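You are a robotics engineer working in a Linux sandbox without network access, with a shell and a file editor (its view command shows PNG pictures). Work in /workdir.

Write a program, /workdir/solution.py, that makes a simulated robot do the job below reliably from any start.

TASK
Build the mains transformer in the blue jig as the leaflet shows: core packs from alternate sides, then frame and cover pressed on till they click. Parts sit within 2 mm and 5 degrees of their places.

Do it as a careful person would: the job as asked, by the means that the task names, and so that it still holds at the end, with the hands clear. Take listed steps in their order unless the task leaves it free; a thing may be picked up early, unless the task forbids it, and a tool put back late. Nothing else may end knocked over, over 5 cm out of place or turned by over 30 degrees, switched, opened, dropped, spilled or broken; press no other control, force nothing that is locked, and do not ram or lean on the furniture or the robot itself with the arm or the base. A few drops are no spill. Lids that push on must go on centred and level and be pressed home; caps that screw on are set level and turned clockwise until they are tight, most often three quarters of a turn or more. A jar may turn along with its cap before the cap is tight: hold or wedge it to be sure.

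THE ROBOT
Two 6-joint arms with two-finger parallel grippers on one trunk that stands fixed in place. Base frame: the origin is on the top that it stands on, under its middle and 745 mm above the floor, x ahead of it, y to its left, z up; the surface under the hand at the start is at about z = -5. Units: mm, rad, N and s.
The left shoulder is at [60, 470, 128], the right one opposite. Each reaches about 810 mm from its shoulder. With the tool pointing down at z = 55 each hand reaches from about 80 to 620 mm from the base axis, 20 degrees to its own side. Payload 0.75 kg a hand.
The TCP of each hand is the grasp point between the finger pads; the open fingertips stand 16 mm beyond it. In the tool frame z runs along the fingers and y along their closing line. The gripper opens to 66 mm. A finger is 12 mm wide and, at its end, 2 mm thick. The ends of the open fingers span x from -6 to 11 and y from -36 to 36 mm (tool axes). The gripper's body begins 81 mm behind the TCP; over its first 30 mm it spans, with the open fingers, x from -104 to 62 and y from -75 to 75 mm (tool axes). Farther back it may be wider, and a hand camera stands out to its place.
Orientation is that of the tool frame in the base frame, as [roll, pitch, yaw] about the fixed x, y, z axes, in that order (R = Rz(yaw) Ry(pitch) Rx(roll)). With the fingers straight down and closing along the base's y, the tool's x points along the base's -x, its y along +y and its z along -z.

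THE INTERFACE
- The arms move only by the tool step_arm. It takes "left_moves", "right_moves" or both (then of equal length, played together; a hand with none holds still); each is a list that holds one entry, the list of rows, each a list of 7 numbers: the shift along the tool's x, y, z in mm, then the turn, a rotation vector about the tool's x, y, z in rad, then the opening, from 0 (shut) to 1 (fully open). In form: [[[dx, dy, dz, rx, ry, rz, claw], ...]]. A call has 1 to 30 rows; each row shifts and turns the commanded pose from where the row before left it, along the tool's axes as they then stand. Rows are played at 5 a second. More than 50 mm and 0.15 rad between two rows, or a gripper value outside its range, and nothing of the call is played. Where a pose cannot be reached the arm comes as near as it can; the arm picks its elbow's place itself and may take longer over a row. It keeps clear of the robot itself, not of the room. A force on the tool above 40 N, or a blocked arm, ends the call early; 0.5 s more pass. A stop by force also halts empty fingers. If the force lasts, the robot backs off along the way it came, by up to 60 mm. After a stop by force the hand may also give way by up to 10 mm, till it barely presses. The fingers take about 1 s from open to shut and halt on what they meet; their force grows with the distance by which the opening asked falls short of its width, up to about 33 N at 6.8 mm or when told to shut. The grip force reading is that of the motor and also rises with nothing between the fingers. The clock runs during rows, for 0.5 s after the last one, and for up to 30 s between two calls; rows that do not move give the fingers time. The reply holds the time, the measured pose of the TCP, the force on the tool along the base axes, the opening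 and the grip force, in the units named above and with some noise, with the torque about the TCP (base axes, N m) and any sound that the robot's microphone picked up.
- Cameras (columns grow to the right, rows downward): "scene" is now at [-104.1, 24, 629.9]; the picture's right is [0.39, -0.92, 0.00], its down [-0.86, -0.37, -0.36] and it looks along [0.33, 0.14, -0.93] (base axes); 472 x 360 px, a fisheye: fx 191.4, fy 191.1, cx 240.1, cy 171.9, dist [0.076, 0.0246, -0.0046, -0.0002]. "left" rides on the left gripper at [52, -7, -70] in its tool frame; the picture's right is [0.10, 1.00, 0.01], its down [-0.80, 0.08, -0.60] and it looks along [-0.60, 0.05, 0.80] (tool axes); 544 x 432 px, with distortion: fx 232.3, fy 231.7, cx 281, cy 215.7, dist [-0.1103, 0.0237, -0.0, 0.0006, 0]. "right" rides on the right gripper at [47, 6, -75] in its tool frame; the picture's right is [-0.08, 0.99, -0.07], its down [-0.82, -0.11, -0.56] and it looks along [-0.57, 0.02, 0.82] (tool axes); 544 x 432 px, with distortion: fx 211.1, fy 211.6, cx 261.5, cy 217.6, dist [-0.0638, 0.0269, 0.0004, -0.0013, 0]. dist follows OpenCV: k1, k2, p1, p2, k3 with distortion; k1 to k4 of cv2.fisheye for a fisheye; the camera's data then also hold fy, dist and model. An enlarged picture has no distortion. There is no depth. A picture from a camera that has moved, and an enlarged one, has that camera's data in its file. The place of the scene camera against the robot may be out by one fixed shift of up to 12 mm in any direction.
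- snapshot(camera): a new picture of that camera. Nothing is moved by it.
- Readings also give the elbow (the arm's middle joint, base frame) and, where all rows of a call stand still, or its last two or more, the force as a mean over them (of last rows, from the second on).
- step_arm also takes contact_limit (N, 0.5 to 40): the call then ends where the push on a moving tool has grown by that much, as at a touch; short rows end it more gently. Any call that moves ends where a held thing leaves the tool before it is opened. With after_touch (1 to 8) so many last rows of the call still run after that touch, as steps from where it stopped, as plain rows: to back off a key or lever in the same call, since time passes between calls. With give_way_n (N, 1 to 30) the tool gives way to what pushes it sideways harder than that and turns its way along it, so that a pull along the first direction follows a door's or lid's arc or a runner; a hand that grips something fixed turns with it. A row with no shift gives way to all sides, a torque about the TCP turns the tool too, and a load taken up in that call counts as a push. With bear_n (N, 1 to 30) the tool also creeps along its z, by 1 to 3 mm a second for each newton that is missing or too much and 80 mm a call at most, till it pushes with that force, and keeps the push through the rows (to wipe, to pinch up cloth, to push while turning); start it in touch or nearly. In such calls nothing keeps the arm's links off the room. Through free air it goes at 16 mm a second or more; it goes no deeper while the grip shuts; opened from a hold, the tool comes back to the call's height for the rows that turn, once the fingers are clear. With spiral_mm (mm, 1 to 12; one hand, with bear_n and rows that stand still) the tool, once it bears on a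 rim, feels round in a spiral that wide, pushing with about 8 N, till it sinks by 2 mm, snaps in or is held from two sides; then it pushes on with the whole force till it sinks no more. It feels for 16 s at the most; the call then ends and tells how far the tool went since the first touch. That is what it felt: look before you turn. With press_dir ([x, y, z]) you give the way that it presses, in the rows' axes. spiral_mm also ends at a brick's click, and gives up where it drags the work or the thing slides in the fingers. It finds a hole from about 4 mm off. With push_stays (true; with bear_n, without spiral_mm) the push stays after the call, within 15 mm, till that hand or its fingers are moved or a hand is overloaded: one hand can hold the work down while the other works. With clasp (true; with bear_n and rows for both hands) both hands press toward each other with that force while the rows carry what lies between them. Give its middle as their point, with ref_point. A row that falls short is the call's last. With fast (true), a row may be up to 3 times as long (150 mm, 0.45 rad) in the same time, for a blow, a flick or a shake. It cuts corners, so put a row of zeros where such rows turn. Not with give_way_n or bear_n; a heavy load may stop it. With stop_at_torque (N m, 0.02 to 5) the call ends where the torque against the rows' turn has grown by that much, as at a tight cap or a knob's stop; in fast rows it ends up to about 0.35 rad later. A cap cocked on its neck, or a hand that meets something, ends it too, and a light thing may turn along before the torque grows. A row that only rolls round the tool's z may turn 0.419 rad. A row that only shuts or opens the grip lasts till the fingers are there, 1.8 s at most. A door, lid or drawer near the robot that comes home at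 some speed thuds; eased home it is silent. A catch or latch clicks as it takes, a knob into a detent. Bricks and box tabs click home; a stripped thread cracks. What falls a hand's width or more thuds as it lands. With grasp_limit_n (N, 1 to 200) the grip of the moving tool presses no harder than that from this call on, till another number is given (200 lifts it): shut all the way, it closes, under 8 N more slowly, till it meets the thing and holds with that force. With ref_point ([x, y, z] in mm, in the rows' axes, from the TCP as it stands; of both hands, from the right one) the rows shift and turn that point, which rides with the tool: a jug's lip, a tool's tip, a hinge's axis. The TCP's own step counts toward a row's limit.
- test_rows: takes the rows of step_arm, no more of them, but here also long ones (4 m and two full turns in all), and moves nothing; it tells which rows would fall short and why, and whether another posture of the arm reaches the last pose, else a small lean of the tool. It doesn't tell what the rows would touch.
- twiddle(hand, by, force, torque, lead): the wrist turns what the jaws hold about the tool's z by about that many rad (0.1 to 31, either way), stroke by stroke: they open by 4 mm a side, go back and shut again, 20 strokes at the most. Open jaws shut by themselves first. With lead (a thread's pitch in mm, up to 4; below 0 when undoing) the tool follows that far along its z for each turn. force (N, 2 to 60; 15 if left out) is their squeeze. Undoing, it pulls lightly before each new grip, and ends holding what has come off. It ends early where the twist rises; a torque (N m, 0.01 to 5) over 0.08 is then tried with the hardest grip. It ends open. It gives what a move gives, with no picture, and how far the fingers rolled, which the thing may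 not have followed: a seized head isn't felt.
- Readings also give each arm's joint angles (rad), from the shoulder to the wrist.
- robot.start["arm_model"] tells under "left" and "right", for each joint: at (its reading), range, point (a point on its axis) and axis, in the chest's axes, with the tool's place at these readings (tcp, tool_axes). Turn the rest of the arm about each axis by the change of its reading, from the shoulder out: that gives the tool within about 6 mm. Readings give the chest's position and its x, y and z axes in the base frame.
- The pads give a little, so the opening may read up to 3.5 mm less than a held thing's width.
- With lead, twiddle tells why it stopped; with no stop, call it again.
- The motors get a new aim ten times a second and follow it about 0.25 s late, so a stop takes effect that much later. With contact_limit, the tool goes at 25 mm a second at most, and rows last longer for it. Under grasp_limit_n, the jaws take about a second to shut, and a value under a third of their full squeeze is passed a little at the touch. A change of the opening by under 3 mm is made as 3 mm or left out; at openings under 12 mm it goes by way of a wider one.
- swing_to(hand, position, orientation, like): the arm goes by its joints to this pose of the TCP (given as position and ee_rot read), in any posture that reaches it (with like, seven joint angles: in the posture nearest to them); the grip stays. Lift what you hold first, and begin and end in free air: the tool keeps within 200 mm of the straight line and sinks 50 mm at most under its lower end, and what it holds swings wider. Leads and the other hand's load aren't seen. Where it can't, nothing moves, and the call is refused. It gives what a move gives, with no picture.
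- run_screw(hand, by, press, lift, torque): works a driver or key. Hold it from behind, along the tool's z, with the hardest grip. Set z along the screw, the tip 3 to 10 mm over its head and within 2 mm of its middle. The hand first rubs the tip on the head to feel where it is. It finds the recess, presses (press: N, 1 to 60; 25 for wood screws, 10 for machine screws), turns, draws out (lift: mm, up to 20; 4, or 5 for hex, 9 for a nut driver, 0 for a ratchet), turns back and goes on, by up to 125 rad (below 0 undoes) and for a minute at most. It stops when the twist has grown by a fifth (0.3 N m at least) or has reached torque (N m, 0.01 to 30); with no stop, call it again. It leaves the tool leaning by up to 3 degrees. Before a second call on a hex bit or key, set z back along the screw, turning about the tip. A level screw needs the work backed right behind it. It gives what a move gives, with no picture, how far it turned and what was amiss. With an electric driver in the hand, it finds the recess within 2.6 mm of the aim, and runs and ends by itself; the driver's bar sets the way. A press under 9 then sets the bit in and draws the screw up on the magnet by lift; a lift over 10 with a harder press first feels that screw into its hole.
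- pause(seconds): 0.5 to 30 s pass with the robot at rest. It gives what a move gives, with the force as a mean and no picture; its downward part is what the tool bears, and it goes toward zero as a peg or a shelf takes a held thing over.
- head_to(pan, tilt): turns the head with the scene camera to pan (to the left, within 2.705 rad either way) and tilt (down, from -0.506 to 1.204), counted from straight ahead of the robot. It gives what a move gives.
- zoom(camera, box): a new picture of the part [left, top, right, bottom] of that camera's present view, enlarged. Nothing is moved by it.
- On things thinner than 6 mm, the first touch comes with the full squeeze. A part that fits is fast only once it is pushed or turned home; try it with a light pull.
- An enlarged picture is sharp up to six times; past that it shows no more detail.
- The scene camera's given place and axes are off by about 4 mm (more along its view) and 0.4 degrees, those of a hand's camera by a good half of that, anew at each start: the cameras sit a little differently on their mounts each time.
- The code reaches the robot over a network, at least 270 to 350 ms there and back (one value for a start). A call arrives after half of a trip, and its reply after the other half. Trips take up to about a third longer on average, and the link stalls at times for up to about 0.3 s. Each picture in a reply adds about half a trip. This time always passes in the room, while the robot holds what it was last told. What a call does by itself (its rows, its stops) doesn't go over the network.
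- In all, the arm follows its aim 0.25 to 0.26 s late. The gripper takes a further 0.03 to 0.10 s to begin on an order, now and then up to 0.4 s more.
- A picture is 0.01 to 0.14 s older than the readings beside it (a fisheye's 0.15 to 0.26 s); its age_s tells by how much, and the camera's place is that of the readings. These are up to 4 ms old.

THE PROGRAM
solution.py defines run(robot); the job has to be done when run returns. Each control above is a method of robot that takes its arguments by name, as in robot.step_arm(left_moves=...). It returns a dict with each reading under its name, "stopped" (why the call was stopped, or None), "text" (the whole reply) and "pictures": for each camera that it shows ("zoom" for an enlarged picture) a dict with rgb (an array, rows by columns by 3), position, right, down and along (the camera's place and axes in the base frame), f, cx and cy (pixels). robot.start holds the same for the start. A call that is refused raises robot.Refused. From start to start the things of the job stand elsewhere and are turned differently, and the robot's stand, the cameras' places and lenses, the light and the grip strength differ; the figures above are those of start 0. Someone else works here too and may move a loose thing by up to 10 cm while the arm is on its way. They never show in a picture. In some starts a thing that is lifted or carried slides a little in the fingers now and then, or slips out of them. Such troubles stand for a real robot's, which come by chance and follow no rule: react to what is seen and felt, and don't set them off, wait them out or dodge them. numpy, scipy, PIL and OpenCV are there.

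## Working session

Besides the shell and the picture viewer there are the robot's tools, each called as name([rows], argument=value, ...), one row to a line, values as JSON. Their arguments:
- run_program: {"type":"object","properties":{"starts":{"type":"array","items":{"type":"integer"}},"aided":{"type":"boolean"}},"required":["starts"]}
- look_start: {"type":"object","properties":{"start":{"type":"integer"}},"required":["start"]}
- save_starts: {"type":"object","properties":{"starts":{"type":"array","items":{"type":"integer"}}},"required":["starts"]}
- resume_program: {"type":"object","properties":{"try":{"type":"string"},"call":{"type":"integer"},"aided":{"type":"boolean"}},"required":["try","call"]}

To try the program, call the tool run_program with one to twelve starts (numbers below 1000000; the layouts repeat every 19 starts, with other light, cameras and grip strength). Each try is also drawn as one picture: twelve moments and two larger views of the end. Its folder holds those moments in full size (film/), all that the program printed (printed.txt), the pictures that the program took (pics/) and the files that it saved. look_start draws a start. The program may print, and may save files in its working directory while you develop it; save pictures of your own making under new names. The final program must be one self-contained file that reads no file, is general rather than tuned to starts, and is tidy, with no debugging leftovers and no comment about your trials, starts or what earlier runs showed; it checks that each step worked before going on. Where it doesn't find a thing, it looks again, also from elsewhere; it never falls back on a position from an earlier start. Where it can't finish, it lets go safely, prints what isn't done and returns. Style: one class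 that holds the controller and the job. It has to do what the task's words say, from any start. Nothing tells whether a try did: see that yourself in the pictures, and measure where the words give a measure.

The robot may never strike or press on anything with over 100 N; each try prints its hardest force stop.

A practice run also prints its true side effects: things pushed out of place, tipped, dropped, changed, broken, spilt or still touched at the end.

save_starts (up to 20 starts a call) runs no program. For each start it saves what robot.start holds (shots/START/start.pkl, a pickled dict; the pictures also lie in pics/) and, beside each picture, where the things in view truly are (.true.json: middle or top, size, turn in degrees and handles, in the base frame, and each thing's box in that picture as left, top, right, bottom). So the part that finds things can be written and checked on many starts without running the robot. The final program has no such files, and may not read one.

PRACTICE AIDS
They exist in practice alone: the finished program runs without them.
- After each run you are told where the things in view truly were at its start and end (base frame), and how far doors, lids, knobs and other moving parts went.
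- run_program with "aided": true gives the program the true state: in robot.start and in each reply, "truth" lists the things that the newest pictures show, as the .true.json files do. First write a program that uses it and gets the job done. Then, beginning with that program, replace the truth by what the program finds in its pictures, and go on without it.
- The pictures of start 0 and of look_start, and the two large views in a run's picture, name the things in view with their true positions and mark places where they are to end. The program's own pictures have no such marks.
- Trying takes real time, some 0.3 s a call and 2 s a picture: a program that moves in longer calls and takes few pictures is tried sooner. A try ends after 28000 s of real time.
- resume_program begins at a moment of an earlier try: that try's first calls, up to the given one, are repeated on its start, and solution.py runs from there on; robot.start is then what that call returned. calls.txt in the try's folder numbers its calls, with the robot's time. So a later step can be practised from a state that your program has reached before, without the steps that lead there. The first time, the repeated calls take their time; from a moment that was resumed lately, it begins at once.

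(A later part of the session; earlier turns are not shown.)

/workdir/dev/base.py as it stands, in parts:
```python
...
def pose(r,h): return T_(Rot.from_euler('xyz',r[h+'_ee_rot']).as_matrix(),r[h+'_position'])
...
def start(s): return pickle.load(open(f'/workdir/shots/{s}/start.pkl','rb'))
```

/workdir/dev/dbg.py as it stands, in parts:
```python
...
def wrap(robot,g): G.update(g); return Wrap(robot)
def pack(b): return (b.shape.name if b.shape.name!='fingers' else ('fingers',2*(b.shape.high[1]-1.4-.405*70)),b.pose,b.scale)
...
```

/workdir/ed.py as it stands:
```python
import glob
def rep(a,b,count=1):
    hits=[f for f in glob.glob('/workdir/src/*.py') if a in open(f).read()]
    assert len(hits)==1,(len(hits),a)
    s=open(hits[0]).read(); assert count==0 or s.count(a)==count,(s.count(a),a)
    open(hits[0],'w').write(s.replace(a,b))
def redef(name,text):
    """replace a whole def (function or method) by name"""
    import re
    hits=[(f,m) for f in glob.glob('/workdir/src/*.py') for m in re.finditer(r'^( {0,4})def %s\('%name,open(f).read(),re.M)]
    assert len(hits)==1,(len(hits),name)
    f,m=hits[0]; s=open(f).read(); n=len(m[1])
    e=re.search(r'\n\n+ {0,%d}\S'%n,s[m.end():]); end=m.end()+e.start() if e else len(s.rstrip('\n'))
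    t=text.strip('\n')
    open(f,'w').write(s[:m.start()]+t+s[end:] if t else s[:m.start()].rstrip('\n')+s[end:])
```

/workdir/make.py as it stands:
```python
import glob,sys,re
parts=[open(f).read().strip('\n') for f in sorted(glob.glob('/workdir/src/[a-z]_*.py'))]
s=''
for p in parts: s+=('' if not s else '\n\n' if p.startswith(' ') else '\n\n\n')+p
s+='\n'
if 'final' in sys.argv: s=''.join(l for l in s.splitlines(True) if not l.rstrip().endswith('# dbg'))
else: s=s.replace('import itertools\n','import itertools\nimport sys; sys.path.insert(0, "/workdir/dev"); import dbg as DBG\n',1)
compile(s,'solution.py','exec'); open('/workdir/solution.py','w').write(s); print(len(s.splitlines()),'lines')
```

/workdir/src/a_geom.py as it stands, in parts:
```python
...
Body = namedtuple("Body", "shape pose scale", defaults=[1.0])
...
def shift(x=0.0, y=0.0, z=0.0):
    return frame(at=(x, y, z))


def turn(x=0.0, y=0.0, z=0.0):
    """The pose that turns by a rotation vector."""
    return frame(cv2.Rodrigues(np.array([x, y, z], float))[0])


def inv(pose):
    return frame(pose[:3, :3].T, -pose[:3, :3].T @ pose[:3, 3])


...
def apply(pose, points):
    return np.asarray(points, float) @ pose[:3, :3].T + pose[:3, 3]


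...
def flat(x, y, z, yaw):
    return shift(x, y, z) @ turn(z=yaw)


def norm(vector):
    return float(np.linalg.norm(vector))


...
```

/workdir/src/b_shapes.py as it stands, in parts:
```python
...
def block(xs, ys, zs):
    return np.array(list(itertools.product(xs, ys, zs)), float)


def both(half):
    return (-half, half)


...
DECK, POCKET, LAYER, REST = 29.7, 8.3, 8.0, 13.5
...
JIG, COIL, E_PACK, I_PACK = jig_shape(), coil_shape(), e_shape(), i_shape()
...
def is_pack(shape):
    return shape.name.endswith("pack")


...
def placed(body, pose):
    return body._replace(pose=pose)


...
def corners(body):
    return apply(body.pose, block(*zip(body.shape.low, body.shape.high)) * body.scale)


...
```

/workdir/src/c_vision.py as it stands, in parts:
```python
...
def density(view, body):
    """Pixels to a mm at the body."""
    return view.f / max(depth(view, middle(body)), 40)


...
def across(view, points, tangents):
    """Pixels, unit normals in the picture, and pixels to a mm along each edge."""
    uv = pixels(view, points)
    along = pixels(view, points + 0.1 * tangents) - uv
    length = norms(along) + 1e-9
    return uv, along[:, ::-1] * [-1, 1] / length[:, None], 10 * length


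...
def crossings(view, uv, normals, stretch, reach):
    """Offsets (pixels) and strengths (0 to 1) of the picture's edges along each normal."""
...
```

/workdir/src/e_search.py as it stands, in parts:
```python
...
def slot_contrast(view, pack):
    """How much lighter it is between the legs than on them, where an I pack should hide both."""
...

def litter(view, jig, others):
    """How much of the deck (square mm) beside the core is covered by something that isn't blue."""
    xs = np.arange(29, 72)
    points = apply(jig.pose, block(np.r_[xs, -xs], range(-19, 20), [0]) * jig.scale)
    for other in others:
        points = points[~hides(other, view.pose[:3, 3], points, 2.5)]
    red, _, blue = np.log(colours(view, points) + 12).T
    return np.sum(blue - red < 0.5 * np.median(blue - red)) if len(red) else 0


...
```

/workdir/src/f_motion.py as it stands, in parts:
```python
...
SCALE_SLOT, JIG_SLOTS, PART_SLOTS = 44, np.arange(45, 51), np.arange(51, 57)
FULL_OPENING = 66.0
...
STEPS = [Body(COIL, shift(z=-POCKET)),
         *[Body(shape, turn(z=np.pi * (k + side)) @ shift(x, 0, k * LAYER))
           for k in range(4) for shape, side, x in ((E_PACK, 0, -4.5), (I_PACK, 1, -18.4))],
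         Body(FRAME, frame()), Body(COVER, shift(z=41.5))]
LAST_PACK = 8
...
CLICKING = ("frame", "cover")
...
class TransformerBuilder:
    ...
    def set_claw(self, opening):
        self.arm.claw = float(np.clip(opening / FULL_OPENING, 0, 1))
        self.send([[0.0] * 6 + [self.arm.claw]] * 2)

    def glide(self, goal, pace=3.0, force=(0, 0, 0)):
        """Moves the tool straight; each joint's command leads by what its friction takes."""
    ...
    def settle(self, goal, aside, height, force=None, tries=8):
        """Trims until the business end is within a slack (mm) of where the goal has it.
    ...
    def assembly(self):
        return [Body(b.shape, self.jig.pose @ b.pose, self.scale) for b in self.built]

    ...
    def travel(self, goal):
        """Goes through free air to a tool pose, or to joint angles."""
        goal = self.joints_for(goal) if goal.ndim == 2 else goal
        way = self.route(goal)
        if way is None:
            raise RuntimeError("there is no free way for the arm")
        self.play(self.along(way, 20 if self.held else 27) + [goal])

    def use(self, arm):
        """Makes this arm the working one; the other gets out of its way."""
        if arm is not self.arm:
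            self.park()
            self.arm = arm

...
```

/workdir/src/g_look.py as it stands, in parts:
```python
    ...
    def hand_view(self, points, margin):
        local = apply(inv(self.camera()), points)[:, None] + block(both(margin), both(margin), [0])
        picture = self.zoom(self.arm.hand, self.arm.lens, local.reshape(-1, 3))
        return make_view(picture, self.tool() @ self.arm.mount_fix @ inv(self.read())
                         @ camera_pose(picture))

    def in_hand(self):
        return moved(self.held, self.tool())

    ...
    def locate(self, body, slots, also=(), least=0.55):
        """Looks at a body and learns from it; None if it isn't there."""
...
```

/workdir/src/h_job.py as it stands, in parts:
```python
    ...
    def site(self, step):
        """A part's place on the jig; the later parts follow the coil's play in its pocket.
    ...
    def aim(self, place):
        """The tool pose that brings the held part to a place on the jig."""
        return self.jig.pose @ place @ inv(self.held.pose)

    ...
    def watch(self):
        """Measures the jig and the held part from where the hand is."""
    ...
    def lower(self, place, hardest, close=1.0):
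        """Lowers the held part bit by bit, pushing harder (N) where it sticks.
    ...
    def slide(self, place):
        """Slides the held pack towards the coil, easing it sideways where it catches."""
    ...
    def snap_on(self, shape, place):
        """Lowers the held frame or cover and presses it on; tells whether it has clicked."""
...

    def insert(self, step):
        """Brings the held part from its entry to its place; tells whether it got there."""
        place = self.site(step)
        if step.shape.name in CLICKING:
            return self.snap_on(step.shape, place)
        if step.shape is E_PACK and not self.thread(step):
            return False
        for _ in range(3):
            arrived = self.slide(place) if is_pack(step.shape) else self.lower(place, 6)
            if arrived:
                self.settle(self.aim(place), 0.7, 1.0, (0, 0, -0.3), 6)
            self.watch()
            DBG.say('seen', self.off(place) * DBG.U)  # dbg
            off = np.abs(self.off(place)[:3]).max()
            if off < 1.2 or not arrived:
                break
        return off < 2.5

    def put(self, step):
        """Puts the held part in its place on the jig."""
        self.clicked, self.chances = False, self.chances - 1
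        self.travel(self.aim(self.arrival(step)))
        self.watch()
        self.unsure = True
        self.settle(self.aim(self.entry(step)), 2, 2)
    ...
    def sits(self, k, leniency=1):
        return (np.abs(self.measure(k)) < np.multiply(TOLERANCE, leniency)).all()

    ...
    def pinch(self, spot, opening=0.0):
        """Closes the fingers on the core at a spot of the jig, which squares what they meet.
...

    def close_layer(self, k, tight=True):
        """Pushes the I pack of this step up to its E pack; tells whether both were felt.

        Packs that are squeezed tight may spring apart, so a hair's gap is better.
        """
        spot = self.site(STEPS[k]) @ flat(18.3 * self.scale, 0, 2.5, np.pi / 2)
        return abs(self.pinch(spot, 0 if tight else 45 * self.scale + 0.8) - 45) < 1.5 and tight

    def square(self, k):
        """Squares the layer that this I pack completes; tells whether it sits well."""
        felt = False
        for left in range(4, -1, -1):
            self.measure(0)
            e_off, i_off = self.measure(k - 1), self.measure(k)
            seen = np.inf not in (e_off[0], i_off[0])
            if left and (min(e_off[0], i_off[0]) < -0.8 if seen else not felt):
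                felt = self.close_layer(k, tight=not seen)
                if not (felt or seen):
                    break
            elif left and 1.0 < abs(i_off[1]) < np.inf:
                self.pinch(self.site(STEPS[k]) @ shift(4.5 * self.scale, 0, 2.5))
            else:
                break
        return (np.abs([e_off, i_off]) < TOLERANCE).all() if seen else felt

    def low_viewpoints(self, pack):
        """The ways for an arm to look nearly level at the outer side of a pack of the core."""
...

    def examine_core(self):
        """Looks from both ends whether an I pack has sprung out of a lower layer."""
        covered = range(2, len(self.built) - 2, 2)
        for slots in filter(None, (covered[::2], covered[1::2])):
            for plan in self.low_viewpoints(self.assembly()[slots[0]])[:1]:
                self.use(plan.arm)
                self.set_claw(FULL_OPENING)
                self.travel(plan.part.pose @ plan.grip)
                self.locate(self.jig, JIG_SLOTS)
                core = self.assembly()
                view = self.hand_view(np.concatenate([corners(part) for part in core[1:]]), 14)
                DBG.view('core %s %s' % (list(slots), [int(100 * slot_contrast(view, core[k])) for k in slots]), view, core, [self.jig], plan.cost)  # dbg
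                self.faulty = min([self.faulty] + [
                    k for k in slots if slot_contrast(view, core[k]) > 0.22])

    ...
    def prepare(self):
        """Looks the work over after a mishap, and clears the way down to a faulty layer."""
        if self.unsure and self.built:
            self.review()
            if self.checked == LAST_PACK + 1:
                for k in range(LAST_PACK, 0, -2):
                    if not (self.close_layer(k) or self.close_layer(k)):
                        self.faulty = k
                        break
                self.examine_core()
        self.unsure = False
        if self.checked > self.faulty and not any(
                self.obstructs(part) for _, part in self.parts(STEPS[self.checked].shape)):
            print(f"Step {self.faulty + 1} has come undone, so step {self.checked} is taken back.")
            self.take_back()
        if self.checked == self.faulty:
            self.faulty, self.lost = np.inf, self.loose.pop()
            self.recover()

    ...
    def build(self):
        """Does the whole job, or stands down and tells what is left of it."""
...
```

```bash
cd /workdir && cat > /tmp/e2.py <<'EOF'
import sys; sys.path.insert(0,'/workdir')
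from ed import *
rep('''def litter(view, jig, others):''','''def overhang(view, pack):
    """How far a pack of the core is from its place, by the two ends of its outer side."""
    ends = block(pack.shape.low[:1], both(27), range(2, 7)) * pack.scale

    def support(off):
        edge = across(view, apply(pack.pose, ends + off), pack.pose[:3, 2])
        offsets, strengths = crossings(view, *edge, 8)
        hits = strengths * np.exp(-2 * (offsets / density(view, pack)) ** 2)
        return hits.max(1).mean() - 0.004 * norm(off)

    return max(block(range(-14, 3), np.arange(-30, 31) * 0.3, [0]), key=support)


def litter(view, jig, others):''')
redef('examine_core','''
    def examine_end(self, steps):
        """Looks level at the covered packs of these steps, which show at one end of the core.

        Notes an I pack that has sprung out, and gives how far the others are from their places.
        """
        core = self.assembly()
        plans = self.low_viewpoints(core[next(k for k in steps if core[k].shape is I_PACK)])
        if not plans:
            return {}
        self.use(plans[0].arm)
        self.set_claw(FULL_OPENING)
        self.travel(plans[0].part.pose @ plans[0].grip)
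        if not self.locate(self.jig, JIG_SLOTS):
            return {}
        packs = {k: Body(STEPS[k].shape, self.jig.pose @ self.site(STEPS[k]), self.scale)
                 for k in steps}
        view = self.hand_view(np.concatenate([corners(part) for part in core[1:]]), 14)
        gone = [k for k, pack in packs.items()
                if pack.shape is I_PACK and slot_contrast(view, pack) > 0.22]
        DBG.view('core %s %s' % (list(steps), [(int(100 * slot_contrast(view, p)), *overhang(view, p)[:2].round(1).tolist()) for p in packs.values()]), view, self.assembly(), [self.jig], plans[0].cost)  # dbg
        self.faulty = min([self.faulty, *gone])
        return {k: overhang(view, pack) for k, pack in packs.items() if k not in gone}

    def examine_core(self):
        """Looks at the lower layers from both ends, and pushes back packs that have shifted."""
        covered = range(1, len(self.built) - 2)
        for first in covered[1:4:2]:
            for _ in range(3):
                offs = self.examine_end([k for k in covered if (k - first) % 4 < 2])
                fixes = [(self.close_layer, k) for k, off in offs.items() if off[0] < -2.5]
                fixes += [(self.align_layer, k) for k, off in offs.items() if abs(off[1]) > 1.6]
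                for fix, k in fixes:
                    fix(k + k % 2)
                if not fixes:
                    break
''')
redef('close_layer','''
    def close_layer(self, k, tight=False):
        """Pushes the I pack of this step up to its E pack; tells whether both were felt.

        Packs that are squeezed tight may spring apart, so a hair's gap is better.
        """
        spot = self.site(STEPS[k]) @ flat(18.3 * self.scale, 0, 2.5, np.pi / 2)
        return abs(self.pinch(spot, 0 if tight else 45 * self.scale + 0.8) - 45) < 1.5 and tight

    def align_layer(self, k):
        """Brings the ends of the I pack of this step in line with its E pack."""
        self.pinch(self.site(STEPS[k]) @ shift(4.5 * self.scale, 0, 2.5))
''')
rep('''                self.pinch(self.site(STEPS[k]) @ shift(4.5 * self.scale, 0, 2.5))
            else:''','''                self.align_layer(k)
            else:''')
rep('if not (self.close_layer(k) or self.close_layer(k)):','if not any(self.close_layer(k, tight=True) for _ in range(2)):')
redef('thread','''
    def thread(self, place):
        """Eases the held E pack into the coil, by too little to tip it; tells whether it is in.

        Its legs point a little downward, since a push on the outer edge of the I pack below
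        would roll that away.
        """
        aside, dipped = 0.0, turn(y=0.06) @ shift(-18 * self.scale)
        for _ in range(5):
            if not self.sits(0):
                break
            before, within = (place @ shift(-x * self.scale, aside, 0.5) @ dipped
                              for x in (11.3, 4.5))
            self.glide(self.aim(shift(z=0.7) @ before), 2.0)
            if self.settle(self.aim(before), 0.5, 0.7, (0, 0, -0.1)) > 2.5:
                self.watch()
                continue
            self.glide(self.aim(within), 2.0)
            self.settle(self.aim(within), 1.5, 1.0, (0, 0, -0.3), 3)
            self.watch()
            standing = self.sits(0)
            leg = apply(self.in_hand().pose, np.multiply((18, 0, LAYER / 2), self.scale))
            reached = COIL.high[0] * self.scale - abs(apply(inv(self.assembly()[0].pose), leg)[0])
            DBG.say('thread', standing, reached, self.off(within) * DBG.U)  # dbg
            if standing and reached > 1.3:
                return True
            aside = np.clip(aside - 0.3 * self.off(place)[1], -1.2, 1.2)
            self.glide(self.way_out)
            self.watch()
        return False
''')
redef('insert','''
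    def insert(self, step):
        """Brings the held part from its entry to its place; tells whether it got there.

        An E pack goes in clear of the layer below, where the coil has room for that.
        """
        place = track = self.site(step)
        if step.shape.name in CLICKING:
            return self.snap_on(step.shape, place)
        if step.shape is E_PACK:
            track = place @ shift(z=2 * (len(self.built) < LAST_PACK - 1))
            if not self.thread(track):
                return False
        for _ in range(3):
            arrived = self.slide(track) if is_pack(step.shape) else self.lower(place, 6)
            if arrived:
                self.settle(self.aim(place), 0.7, 1.0, (0, 0, -0.3), 6)
            self.watch()
            DBG.say('seen', self.off(place) * DBG.U)  # dbg
            off = np.abs(self.off(place)[:3]).max()
            if off < 1.2 or not arrived:
                break
        return off < 2.5
''')
EOF
python /tmp/e2.py && python make.py && python - <<'EOF'
for n in (3,5,7,9):
    covered=range(1,n-2)
    print(n,[[k for k in covered if (k-f)%4<2] for f in covered[1:4:2]])
EOF
grep -h "thread" runs/04[479]_*/log.txt runs/050*/log.txt | wc -l; cat > dev/thr.py <<'EOF'
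"""thr.py runs: threading tries for each layer"""
import sys,glob,re,collections
C=collections.defaultdict(list)
for run in sys.argv[1:]:
  for f in sorted(glob.glob(f'/workdir/runs/{int(run):03d}_start*/log.txt')):
    n=0;t=0;s=0
    for l in open(f):
        if ' thread ' in l: t+=1
        if ' slide ' in l: s+=1
        if ' TRUE ' in l:
            if t: C[n].append((t,s))
            n+=1;t=s=0
for k in sorted(C): print(k,len(C[k]),'threads',sorted(collections.Counter(t for t,s in C[k]).items()),'slides %.1f'%(sum(s for t,s in C[k])/len(C[k])))
EOF
python dev/thr.py 44 47 49 50
```

```text
2464 lines
3 []
5 [[2]]
7 [[2, 3], [1, 4]]
9 [[2, 3, 6], [1, 4, 5]]
197
1 47 threads [(1, 47)] slides 4.5
2 6 threads [(1, 6)] slides 4.7
3 40 threads [(1, 40)] slides 5.1
4 10 threads [(1, 9), (5, 1)] slides 5.0
5 35 threads [(1, 33), (2, 2)] slides 4.5
6 9 threads [(1, 9)] slides 5.0
7 32 threads [(1, 31), (11, 1)] slides 5.4
8 2 threads [(1, 2)] slides 5.5
```

```bash
cd /workdir && cat exp.py dev/x9.py dev/x7.py; grep -h -B1 " core \[" runs/04[679]_*/log.txt runs/050*/log.txt | grep "match jig" | awk '{print $5}' | sort -n | head -8
```

```text
"""exp.py file : solution.py = sources + experiment"""
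import sys,subprocess
subprocess.run(['python','/workdir/make.py'])
open('/workdir/solution.py','a').write('\n\n'+open(sys.argv[1]).read())
def run(robot):
    """puts one I pack astray, to try the examination and the rebuilding"""
    seed = int(abs(robot.start['pictures']['scene']['rgb'][:40].sum())) if robot.start['time'] < 1 else 0
    robot = DBG.wrap(robot, globals())
    rng = np.random.default_rng(seed)
    skip = {int(rng.choice([2, 4, 6]))} if seed else set()
    DBG.say('SKIP', skip)
    class Skipper(TransformerBuilder):
        def put(self, step):
            if self.checked not in skip:
                return super().put(step)
            for _ in range(30 * (rng.random() < 0.7)):
                yaw = rng.uniform(-1.57, 1.57)
                x = 31 + 27 * abs(np.sin(yaw)) + 4.5 * np.cos(yaw) + rng.uniform(0, 6)
                place = frame(step.pose[:3, :3]) @ flat(-x, rng.uniform(-6, 6), 0, yaw)
                if self.strain(self.aim(place), self.aim(shift(z=40) @ place)) < 5:
                    self.travel(self.aim(shift(z=40) @ place)); self.watch()
                    self.set_down(Body(I_PACK, self.jig.pose @ place, self.scale)); DBG.say('STRAY deck', x, yaw)
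                    break
            else:
                self.lay_aside(step); DBG.say('STRAY table')
            DBG.say('STRAY at', middle(self.loose.pop()))
            self.built.append(Body(I_PACK, self.site(step), self.scale))
        def check(self, step):
            if self.checked in skip:
                return skip.clear()
            return super().check(step)
    Skipper(robot).build()
def run(robot):
    """drop test: lets some parts fall in the carry, to try the recovery"""
    seed = int(abs(robot.start['pictures']['scene']['rgb'][:40].sum())) if robot.start['time'] < 1 else 0
    robot = DBG.wrap(robot, globals())
    rng = np.random.default_rng(seed)
    todo = {0, 9, 10, int(rng.choice([1, 3, 5, 7])), int(rng.choice([2, 4, 6, 8]))} if seed else set()
    class Dropper(TransformerBuilder):
        def travel(self, goal):
            if not (self.held and self.checked in todo):
                return super().travel(goal)
            todo.remove(self.checked)
            goal = self.joints_for(goal)
            rows, _ = self.rows([q + self.arm.bias - droop(q) for q in self.along(self.route(goal) or [self.joints()] * 2, 20) + [goal] * 4])
            cut = int(rng.integers(0, len(rows) - 3)) if rng.random() < 0.75 else len(rows) - 4
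            for r in rows[cut:]: r[6] = min(1, (self.opening() + 4) / 66)
            DBG.say('DROP', self.held.shape.name, cut, len(rows))
            self.send(rows[:cut + 4] + [[0.0] * 7] * 2)
            self.reset_command(); self.arm.adrift = True
            raise RuntimeError('dropped on purpose')
    Dropper(robot).build()
0.828
0.831
0.831
0.833
0.836
0.836
0.839
0.839
```

```bash
cd /workdir && cat > dev/x10.py <<'EOF'
def run(robot):
    """leaves one I pack shifted, to try the examination and the pushing back"""
    seed = int(abs(robot.start['pictures']['scene']['rgb'][:40].sum())) if robot.start['time'] < 1 else 0
    robot = DBG.wrap(robot, globals())
    rng = np.random.default_rng(seed)
    skip = {int(rng.choice([2, 4, 6]))} if seed else set()
    off = [(0, 4), (0, -5), (-4, -3), (-4, 2.5)][rng.integers(4)]
    if skip == {2} and off[0]: off = (-9, off[1])
    DBG.say('SKIP', skip, off)
    class Skipper(TransformerBuilder):
        def put(self, step):
            if self.checked in skip:
                step = placed(step, step.pose @ shift(*off))
            return super().put(step)
        def check(self, step):
            if self.checked in skip:
                self.built[-1] = placed(self.built[-1], self.site(step))
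                return skip.clear()
            return super().check(step)
    Skipper(robot).build()
EOF
python exp.py dev/x10.py
```

```text
2464 lines
```

run_program(starts=[179,180,181,182,183,184,185,186,187,188,189,193], aided=true)

```text
start 179: the program ran to its end; ended at 2047 s after 997 calls; force stops 0; side effects: none; picture: runs/051_start179/film.png
truly, at the start (base frame, mm): mains coil middle [242.0, 180.0, 20.0], turned 170.0 degrees; e-shaped core pack middle [-198.0, -282.0, 10.0], turned 167.0 degrees; straight core pack middle [252.0, -94.0, 10.0], turned 154.0 degrees; e-shaped core pack middle [-123.0, -226.0, 10.0], turned 28.0 degrees; straight core pack middle [303.0, -22.0, 10.0], turned -41.0 degrees; e-shaped core pack middle [-241.0, -187.0, 10.0], turned 28.0 degrees; straight core pack middle [202.0, -69.0, 10.0], turned 154.0 degrees; e-shaped core pack middle [-178.0, -130.0, 10.0], turned 123.0 degrees; straight core pack middle [238.0, 7.0, 10.0], turned 154.0 degrees; clamp frame middle [59.0, -284.0, 10.0], turned 61.0 degrees; terminal cover middle [138.0, -131.0, 0.0], turned 141.0 degrees; short pack rest middle [245.0, -44.0, -1.0], turned 64.0 degrees
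truly, at the end (base frame, mm): mains coil middle [34.0, -98.0, 40.0], turned 45.0 degrees; straight core pack middle [22.0, -111.0, 48.0], turned 45.0 degrees; straight core pack middle [22.0, -111.0, 33.0], turned -135.0 degrees; e-shaped core pack middle [37.0, -95.0, 48.0], turned -136.0 degrees; straight core pack middle [46.0, -86.0, 41.0], turned 44.0 degrees; clamp frame middle [34.0, -98.0, 39.0], turned 45.0 degrees; terminal cover middle [34.0, -98.0, 69.0], turned -136.0 degrees
Step 5 has come undone, so step 7 is taken back.
Step 5 has come undone, so step 6 is taken back.
Mishap in step 6: stopped in row 6 (right hand): the held thing left the tool; the commanded pose is now the measured one.
Step 5 has come undone, so step 5 is taken back.
The transformer is built; the frame and the cover have clicked.

start 180: the program ran to its end; ended at 21063 s after 5295 calls; force stops 0; side effects: none; picture: runs/051_start180/film.png
truly, at the start (base frame, mm): mains coil middle [217.0, -64.0, 29.0], turned 39.0 degrees; e-shaped core pack middle [7.0, 141.0, 17.0], turned 45.0 degrees; straight core pack middle [84.0, -248.0, 17.0], turned -64.0 degrees; e-shaped core pack middle [70.0, 205.0, 17.0], turned 45.0 degrees; straight core pack middle [8.0, -285.0, 17.0], turned -64.0 degrees; e-shaped core pack middle [-71.0, 209.0, 17.0], turned -43.0 degrees; straight core pack middle [108.0, -298.0, 17.0], turned -64.0 degrees; e-shaped core pack middle [14.0, 268.0, 17.0], turned -71.0 degrees; straight core pack middle [43.0, -343.0, 17.0], turned -64.0 degrees; clamp frame middle [285.0, -134.0, 18.0], turned 4.0 degrees; terminal cover middle [128.0, 149.0, 7.0], turned -37.0 degrees; short pack rest middle [58.0, -291.0, 6.0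], turned -154.0 degrees
truly, at the end (base frame, mm): mains coil middle [135.0, -84.0, 52.0], turned 87.0 degrees; e-shaped core pack middle [134.0, -89.0, 53.0], turned 87.0 degrees; straight core pack middle [153.0, -115.0, 36.0], turned 176.0 degrees; e-shaped core pack middle [135.0, -79.0, 61.0], turned -93.0 degrees; clamp frame middle [285.0, -134.0, 18.0], turned 4.0 degrees; terminal cover middle [128.0, 149.0, 7.0], turned -37.0 degrees; short pack rest middle [58.0, -291.0, 6.0], turned -154.0 degrees
Step 5 has come undone, so step 9 is taken back.
Step 5 has come undone, so step 8 is taken back.
Step 5 has come undone, so step 7 is taken back.
Mishap in step 7: stopped in row 7 (left hand): the held thing left the tool; the commanded pose is now the measured one.
Step 5 has come undone, so step 6 is taken back.
Step 5 has come undone, so step 5 is taken back.
Mishap in step 9: the fingers did not close on the I pack.
Mishap in step 9: the fingers did not close on the I pack.
Mishap in step 9: no hand can take the I pack.
Stopped, as no I pack can be found.  Not done: I pack, frame, cover.

start 181: the program ran to its end; ended at 1735 s after 844 calls; force stops 0; side effects: none; picture: runs/051_start181/film.png
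truly, at the start (base frame, mm): mains coil middle [177.0, 154.0, 21.0], turned 106.0 degrees; e-shaped core pack middle [-87.0, -244.0, 9.0], turned 46.0 degrees; straight core pack middle [247.0, -12.0, 9.0], turned 139.0 degrees; e-shaped core pack middle [-29.0, -184.0, 9.0], turned 46.0 degrees; straight core pack middle [315.0, 55.0, 9.0], turned -120.0 degrees; e-shaped core pack middle [-143.0, -187.0, 9.0], turned 82.0 degrees; straight core pack middle [211.0, 18.0, 9.0], turned 65.0 degrees; e-shaped core pack middle [-108.0, -110.0, 9.0], turned -85.0 degrees; straight core pack middle [260.0, 93.0, 9.0], turned 139.0 degrees; clamp frame middle [364.0, -50.0, 10.0], turned 118.0 degrees; terminal cover middle [258.0, 195.0, -1.0], turned 140.0 degrees; short pack rest middle [253.0, 40.0, -2.0], turned 49.0 degrees
truly, at the end (base frame, mm): mains coil middle [84.0, -91.0, 43.0], turned -135.0 degrees; straight core pack middle [98.0, -78.0, 27.0], turned -135.0 degrees; straight core pack middle [98.0, -77.0, 44.0], turned 45.0 degrees; straight core pack middle [71.0, -104.0, 36.0], turned 44.0 degrees; straight core pack middle [70.0, -104.0, 52.0], turned 44.0 degrees; clamp frame middle [84.0, -91.0, 42.0], turned 45.0 degrees; terminal cover middle [84.0, -91.0, 74.0], turned -136.0 degrees
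Mishap in step 1: stopped in row 29 (left hand): the held thing left the tool; the commanded pose is now the measured one.
Mishap in step 8: stopped in row 4 (right hand): the held thing left the tool; the commanded pose is now the measured one.
The transformer is built; the frame and the cover have clicked.

start 182: the program ran to its end; ended at 2731 s after 1161 calls; force stops 0; side effects: none; picture: runs/051_start182/film.png
truly, at the start (base frame, mm): mains coil middle [282.0, 81.0, 23.0], turned 26.0 degrees; e-shaped core pack middle [42.0, -344.0, 13.0], turned 78.0 degrees; straight core pack middle [60.0, 175.0, 13.0], turned 20.0 degrees; e-shaped core pack middle [60.0, -256.0, 13.0], turned 78.0 degrees; straight core pack middle [105.0, 257.0, 13.0], turned 145.0 degrees; e-shaped core pack middle [-50.0, -325.0, 13.0], turned 78.0 degrees; straight core pack middle [7.0, 219.0, 13.0], turned 145.0 degrees; e-shaped core pack middle [-32.0, -238.0, 13.0], turned 78.0 degrees; straight core pack middle [57.0, 291.0, 13.0], turned 145.0 degrees; clamp frame middle [308.0, -66.0, 13.0], turned -176.0 degrees; terminal cover middle [172.0, 97.0, 3.0], turned -129.0 degrees; short pack rest middle [56.0, 238.0, 3.0], turned 55.0 degrees
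truly, at the end (base frame, mm): mains coil middle [148.0, -82.0, 43.0], turned -96.0 degrees; e-shaped core pack middle [149.0, -78.0, 51.0], turned -96.0 degrees; straight core pack middle [150.0, -65.0, 44.0], turned -95.0 degrees; e-shaped core pack middle [148.0, -78.0, 36.0], turned -95.0 degrees; e-shaped core pack middle [148.0, -86.0, 44.0], turned 84.0 degrees; straight core pack middle [147.0, -99.0, 51.0], turned -96.0 degrees; clamp frame middle [148.0, -82.0, 41.0], turned -95.0 degrees; terminal cover middle [148.0, -82.0, 71.0], turned 85.0 degrees
Step 3 has come undone, so step 5 is taken back.
Step 3 has come undone, so step 4 is taken back.
Step 3 has come undone, so step 3 is taken back.
The transformer is built; the frame and the cover have clicked.

start 183: the program ran to its end; ended at 1338 s after 725 calls; force stops 0; side effects: none; picture: runs/051_start183/film.png
truly, at the start (base frame, mm): mains coil middle [333.0, 210.0, 25.0], turned -122.0 degrees; e-shaped core pack middle [132.0, -299.0, 13.0], turned -128.0 degrees; straight core pack middle [156.0, 174.0, 13.0], turned -179.0 degrees; e-shaped core pack middle [155.0, -213.0, 13.0], turned 75.0 degrees; straight core pack middle [155.0, 259.0, 13.0], turned -179.0 degrees; e-shaped core pack middle [69.0, -275.0, 13.0], turned -18.0 degrees; straight core pack middle [88.0, 169.0, 13.0], turned -32.0 degrees; e-shaped core pack middle [68.0, -198.0, 13.0], turned -122.0 degrees; straight core pack middle [98.0, 258.0, 13.0], turned -179.0 degrees; clamp frame middle [227.0, 18.0, 14.0], turned -10.0 degrees; terminal cover middle [225.0, 442.0, 3.0], turned -164.0 degrees; short pack rest middle [127.0, 216.0, 2.0], turned 91.0 degrees; long pack rest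 middle [98.0, -245.0, 2.0], turned 75.0 degrees
truly, at the end (base frame, mm): mains coil middle [100.0, 23.0, 47.0], turned -104.0 degrees; e-shaped core pack middle [101.0, 28.0, 56.0], turned -104.0 degrees; straight core pack middle [95.0, 5.0, 56.0], turned -104.0 degrees; straight core pack middle [104.0, 42.0, 31.0], turned 76.0 degrees; clamp frame middle [100.0, 23.0, 45.0], turned 76.0 degrees; terminal cover middle [100.0, 23.0, 78.0], turned 76.0 degrees; long pack rest middle [99.0, -246.0, 2.0], turned 75.0 degrees; short pack rest middle [127.0, 216.0, 2.0], turned 91.0 degrees
The transformer is built; the frame and the cover have clicked.

start 184: the program ran to its end; ended at 1423 s after 743 calls; force stops 0; side effects: none; picture: runs/051_start184/film.png
truly, at the start (base frame, mm): mains coil middle [152.0, -140.0, 19.0], turned -115.0 degrees; e-shaped core pack middle [-44.0, -331.0, 8.0], turned 53.0 degrees; straight core pack middle [154.0, 22.0, 8.0], turned 133.0 degrees; e-shaped core pack middle [9.0, -262.0, 8.0], turned -158.0 degrees; straight core pack middle [220.0, 82.0, 8.0], turned 133.0 degrees; e-shaped core pack middle [-102.0, -287.0, 8.0], turned -143.0 degrees; straight core pack middle [114.0, 66.0, 8.0], turned 133.0 degrees; e-shaped core pack middle [-70.0, -210.0, 8.0], turned -90.0 degrees; straight core pack middle [179.0, 126.0, 8.0], turned 133.0 degrees; clamp frame middle [347.0, 42.0, 8.0], turned -61.0 degrees; terminal cover middle [251.0, 230.0, -2.0], turned -46.0 degrees; short pack rest middle [167.0, 74.0, -3.0], turned 43.0 degrees
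truly, at the end (base frame, mm): mains coil middle [82.0, -90.0, 40.0], turned -137.0 degrees; e-shaped core pack middle [86.0, -86.0, 49.0], turned -137.0 degrees; straight core pack middle [69.0, -102.0, 33.0], turned 43.0 degrees; e-shaped core pack middle [86.0, -87.0, 33.0], turned -137.0 degrees; straight core pack middle [96.0, -77.0, 41.0], turned 43.0 degrees; e-shaped core pack middle [79.0, -92.0, 25.0], turned 43.0 degrees; e-shaped core pack middle [79.0, -93.0, 41.0], turned 43.0 degrees; straight core pack middle [70.0, -102.0, 49.0], turned -137.0 degrees; clamp frame middle [82.0, -90.0, 38.0], turned 43.0 degrees; terminal cover middle [82.0, -90.0, 70.0], turned 43.0 degrees
The transformer is built; the frame and the cover have clicked.

start 185: the program ran to its end; ended at 3189 s after 1268 calls; force stops 0; side effects: none; picture: runs/051_start185/film.png
truly, at the start (base frame, mm): mains coil middle [103.0, -195.0, 27.0], turned -75.0 degrees; e-shaped core pack middle [-167.0, -257.0, 16.0], turned 44.0 degrees; straight core pack middle [268.0, 4.0, 15.0], turned 148.0 degrees; e-shaped core pack middle [-103.0, -196.0, 16.0], turned -136.0 degrees; straight core pack middle [329.0, 68.0, 15.0], turned 27.0 degrees; e-shaped core pack middle [-238.0, -178.0, 16.0], turned 46.0 degrees; straight core pack middle [221.0, 33.0, 15.0], turned 148.0 degrees; e-shaped core pack middle [-166.0, -129.0, 16.0], turned 44.0 degrees; straight core pack middle [270.0, 98.0, 15.0], turned 154.0 degrees; clamp frame middle [187.0, 108.0, 16.0], turned -43.0 degrees; terminal cover middle [289.0, 200.0, 6.0], turned 70.0 degrees; short pack rest middle [267.0, 54.0, 5.0], turned 58.0 degrees
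truly, at the end (base frame, mm): mains coil middle [35.0, -107.0, 49.0], turned -127.0 degrees; e-shaped core pack middle [39.0, -101.0, 41.0], turned -126.0 degrees; straight core pack middle [23.0, -123.0, 41.0], turned 54.0 degrees; e-shaped core pack middle [31.0, -112.0, 49.0], turned 52.0 degrees; straight core pack middle [56.0, -82.0, 33.0], turned -154.0 degrees; e-shaped core pack middle [40.0, -100.0, 58.0], turned -128.0 degrees; straight core pack middle [47.0, -90.0, 33.0], turned -126.0 degrees; straight core pack middle [47.0, -89.0, 49.0], turned 55.0 degrees; clamp frame middle [363.0, -117.0, 16.0], turned 47.0 degrees; terminal cover middle [289.0, 200.0, 6.0], turned 70.0 degrees
Step 7 has come undone, so step 9 is taken back.
Step 7 has come undone, so step 8 is taken back.
Step 7 has come undone, so step 7 is taken back.
Mishap in step 9: no hand can take the I pack.
Mishap in step 9: the I pack would not go home.
Mishap in step 9: the I pack would not go home.
Mishap in step 9: a pose was out of reach.
Mishap in step 9: a pose was out of reach.
Mishap in step 9: a pose was out of reach.
Mishap in step 9: a pose was out of reach.
Mishap in step 9: a pose was out of reach.
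Mishap in step 9: a pose was out of reach.
Mishap in step 9: a pose was out of reach.
Mishap in step 9: a pose was out of reach.
Mishap in step 9: a pose was out of reach.
Mishap in step 9: a pose was out of reach.
Mishap in step 9: a pose was out of reach.
Mishap in step 9: a pose was out of reach.
Mishap in step 9: a pose was out of reach.
Mishap in step 9: a pose was out of reach.
Mishap in step 9: a pose was out of reach.
Mishap in step 9: a pose was out of reach.
Mishap in step 9: a pose was out of reach.
Mishap in step 9: a pose was out of reach.
Mishap in step 9: a pose was out of reach.
Mishap in step 9: a pose was out of reach.
Mishap in step 9: a pose was out of reach.
Stopped, as too many tries have failed.  Not done: I pack, frame, cover.

start 186: the program ran to its end; ended at 2590 s after 1212 calls; force stops 0; side effects: none; picture: runs/051_start186/film.png
truly, at the start (base frame, mm): mains coil middle [227.0, 75.0, 25.0], turned 95.0 degrees; e-shaped core pack middle [183.0, 349.0, 14.0], turned -160.0 degrees; straight core pack middle [80.0, -243.0, 14.0], turned -138.0 degrees; e-shaped core pack middle [104.0, 320.0, 14.0], turned -160.0 degrees; straight core pack middle [159.0, -251.0, 14.0], turned 76.0 degrees; e-shaped core pack middle [212.0, 266.0, 14.0], turned -160.0 degrees; straight core pack middle [90.0, -176.0, 14.0], turned 76.0 degrees; e-shaped core pack middle [133.0, 238.0, 14.0], turned -160.0 degrees; straight core pack middle [173.0, -197.0, 14.0], turned 76.0 degrees; clamp frame middle [209.0, -55.0, 14.0], turned 111.0 degrees; terminal cover middle [105.0, 153.0, 4.0], turned -104.0 degrees; long pack rest middle [160.0, 294.0, 3.0], turned -160.0 degrees; short pack rest middle [125.0, -214.0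, 3.0], turned -14.0 degrees
truly, at the end (base frame, mm): mains coil middle [127.0, -8.0, 47.0], turned 88.0 degrees; e-shaped core pack middle [127.0, -4.0, 55.0], turned -92.0 degrees; straight core pack middle [126.0, -27.0, 55.0], turned -92.0 degrees; clamp frame middle [127.0, -8.0, 45.0], turned 88.0 degrees; terminal cover middle [127.0, -8.0, 77.0], turned -92.0 degrees; long pack rest middle [159.0, 294.0, 3.0], turned -160.0 degrees; short pack rest middle [125.0, -214.0, 3.0], turned -14.0 degrees
Mishap in step 3: stopped in row 6 (left hand): the held thing left the tool; the commanded pose is now the measured one.
Step 7 has come undone, so step 9 is taken back.
Step 7 has come undone, so step 8 is taken back.
Step 7 has come undone, so step 7 is taken back.
Mishap in step 9: stopped in row 7 (right hand): the held thing left the tool; the commanded pose is now the measured one.
The transformer is built; the frame and the cover have clicked.

start 187: the program ran to its end; ended at 2238 s after 1066 calls; force stops 0; side effects: none; picture: runs/051_start187/film.png
truly, at the start (base frame, mm): mains coil middle [172.0, -187.0, 17.0], turned 173.0 degrees; e-shaped core pack middle [-131.0, -292.0, 8.0], turned -117.0 degrees; straight core pack middle [325.0, 118.0, 8.0], turned 144.0 degrees; e-shaped core pack middle [-57.0, -228.0, 8.0], turned 134.0 degrees; straight core pack middle [377.0, 190.0, 8.0], turned 144.0 degrees; e-shaped core pack middle [-189.0, -256.0, 8.0], turned 61.0 degrees; straight core pack middle [277.0, 153.0, 8.0], turned 144.0 degrees; e-shaped core pack middle [-160.0, -182.0, 8.0], turned -120.0 degrees; straight core pack middle [330.0, 225.0, 8.0], turned 144.0 degrees; clamp frame middle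 [199.0, 109.0, 7.0], turned 147.0 degrees; terminal cover middle [113.0, 49.0, -2.0], turned 116.0 degrees; short pack rest middle [327.0, 171.0, -3.0], turned 54.0 degrees
truly, at the end (base frame, mm): mains coil middle [98.0, -86.0, 37.0], turned 50.0 degrees; straight core pack middle [110.0, -74.0, 37.0], turned -130.0 degrees; e-shaped core pack middle [100.0, -83.0, 45.0], turned -130.0 degrees; straight core pack middle [109.0, -73.0, 22.0], turned 50.0 degrees; straight core pack middle [87.0, -99.0, 30.0], turned 50.0 degrees; straight core pack middle [87.0, -99.0, 45.0], turned -130.0 degrees; clamp frame middle [98.0, -86.0, 35.0], turned 50.0 degrees; terminal cover middle [98.0, -86.0, 65.0], turned -131.0 degrees; short pack rest middle [327.0, 171.0, -3.0], turned 54.0 degrees
Step 5 has come undone, so step 7 is taken back.
Step 5 has come undone, so step 6 is taken back.
Step 5 has come undone, so step 5 is taken back.
The transformer is built; the frame and the cover have clicked.

start 188: the program ran to its end; ended at 3577 s after 1402 calls; force stops 0; side effects: none; picture: runs/051_start188/film.png
truly, at the start (base frame, mm): mains coil middle [380.0, -76.0, 25.0], turned 86.0 degrees; e-shaped core pack middle [-7.0, -332.0, 14.0], turned -68.0 degrees; straight core pack middle [154.0, 70.0, 14.0], turned 135.0 degrees; e-shaped core pack middle [17.0, -244.0, 14.0], turned -153.0 degrees; straight core pack middle [217.0, 132.0, 14.0], turned 135.0 degrees; e-shaped core pack middle [-109.0, -294.0, 14.0], turned 71.0 degrees; straight core pack middle [112.0, 112.0, 14.0], turned 135.0 degrees; e-shaped core pack middle [-81.0, -211.0, 14.0], turned 71.0 degrees; straight core pack middle [175.0, 174.0, 14.0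], turned 135.0 degrees; clamp frame middle [342.0, 118.0, 14.0], turned -94.0 degrees; terminal cover middle [92.0, -10.0, 4.0], turned 135.0 degrees; short pack rest middle [164.0, 122.0, 3.0], turned 45.0 degrees
truly, at the end (base frame, mm): mains coil middle [103.0, -141.0, 47.0], turned 58.0 degrees; e-shaped core pack middle [106.0, -138.0, 56.0], turned -122.0 degrees; straight core pack middle [93.0, -157.0, 56.0], turned 58.0 degrees; clamp frame middle [103.0, -141.0, 46.0], turned -122.0 degrees; terminal cover middle [103.0, -141.0, 78.0], turned 58.0 degrees
Mishap in step 7: the I pack would not go home.
Step 5 has come undone, so step 7 is taken back.
Step 5 has come undone, so step 6 is taken back.
Step 5 has come undone, so step 5 is taken back.
The transformer is built; the frame and the cover have clicked.

start 189: the program ran to its end; ended at 1704 s after 886 calls; force stops 0; side effects: none; picture: runs/051_start189/film.png
truly, at the start (base frame, mm): mains coil middle [19.0, -202.0, 24.0], turned 129.0 degrees; e-shaped core pack middle [-78.0, -308.0, 14.0], turned 59.0 degrees; straight core pack middle [251.0, 6.0, 15.0], turned 127.0 degrees; e-shaped core pack middle [-32.0, -232.0, 14.0], turned 59.0 degrees; straight core pack middle [320.0, 57.0, 15.0], turned 127.0 degrees; e-shaped core pack middle [-158.0, -260.0, 14.0], turned 59.0 degrees; straight core pack middle [224.0, 32.0, 15.0], turned -62.0 degrees; e-shaped core pack middle [-102.0, -195.0, 14.0], turned -130.0 degrees; straight core pack middle [282.0, 118.0, 15.0], turned 45.0 degrees; clamp frame middle [97.0, 115.0, 14.0], turned -161.0 degrees; terminal cover middle [75.0, 303.0, 4.0], turned 118.0 degrees; short pack rest middle [268.0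, 55.0, 4.0], turned 37.0 degrees
truly, at the end (base frame, mm): mains coil middle [118.0, -81.0, 45.0], turned 52.0 degrees; e-shaped core pack middle [115.0, -85.0, 30.0], turned 53.0 degrees; straight core pack middle [108.0, -94.0, 38.0], turned 52.0 degrees; e-shaped core pack middle [122.0, -77.0, 53.0], turned -128.0 degrees; straight core pack middle [109.0, -95.0, 53.0], turned -128.0 degrees; e-shaped core pack middle [116.0, -84.0, 45.0], turned 52.0 degrees; straight core pack middle [129.0, -67.0, 30.0], turned 52.0 degrees; e-shaped core pack middle [122.0, -77.0, 38.0], turned -127.0 degrees; straight core pack middle [129.0, -66.0, 45.0], turned -127.0 degrees; clamp frame middle [118.0, -81.0, 43.0], turned -127.0 degrees; terminal cover middle [118.0, -81.0, 74.0], turned 53.0 degrees
Mishap in step 11: a pose was out of reach.
Mishap in step 11: a pose was out of reach.
Mishap in step 11: a pose was out of reach.
Mishap in step 11: there is no free way for the arm.
The transformer is built; the frame and the cover have clicked.

start 193: the program ran to its end; ended at 9891 s after 2617 calls; force stops 0; side effects: none; picture: runs/051_start193/film.png
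truly, at the start (base frame, mm): mains coil middle [218.0, 234.0, 22.0], turned 140.0 degrees; e-shaped core pack middle [504.0, 217.0, 11.0], turned 141.0 degrees; straight core pack middle [38.0, -212.0, 10.0], turned 41.0 degrees; e-shaped core pack middle [438.0, 271.0, 11.0], turned 141.0 degrees; straight core pack middle [93.0, -284.0, 10.0], turned -149.0 degrees; e-shaped core pack middle [453.0, 161.0, 11.0], turned 79.0 degrees; straight core pack middle [81.0, -175.0, 10.0], turned 41.0 degrees; e-shaped core pack middle [382.0, 202.0, 11.0], turned 52.0 degrees; straight core pack middle [137.0, -239.0, 10.0], turned 41.0 degrees; clamp frame middle [321.0, 301.0, 12.0], turned -83.0 degrees; terminal cover middle [493.0, 319.0, 1.0], turned 55.0 degrees; long pack rest middle [444.0, 208.0, 0.0], turned 141.0 degrees; short pack rest middle [88.0, -226.0, 0.0], turned -49.0 degrees
truly, at the end (base frame, mm): mains coil middle [186.0, 25.0, 45.0], turned 60.0 degrees; e-shaped core pack middle [187.0, 29.0, 54.0], turned -121.0 degrees; straight core pack middle [165.0, 4.0, 29.0], turned 153.0 degrees; e-shaped core pack middle [183.0, 19.0, 45.0], turned 61.0 degrees; straight core pack middle [195.0, 41.0, 29.0], turned 59.0 degrees; e-shaped core pack middle [188.0, 29.0, 37.0], turned -121.0 degrees; e-shaped core pack middle [183.0, 21.0, 29.0], turned 59.0 degrees; straight core pack middle [195.0, 41.0, 45.0], turned -120.0 degrees; clamp frame middle [321.0, 301.0, 12.0], turned -83.0 degrees; terminal cover middle [493.0, 319.0, 1.0], turned 55.0 degrees; long pack rest middle [448.0, 207.0, 0.0], turned 142.0 degrees
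Step 5 has come undone, so step 7 is taken back.
Step 5 has come undone, so step 6 is taken back.
Step 5 has come undone, so step 5 is taken back.
Mishap in step 9: no hand can take the I pack.
Mishap in step 9: no hand can take the I pack.
Mishap in step 9: no hand can take the I pack.
Stopped, as too many tries have failed.  Not done: I pack, frame, cover.
```

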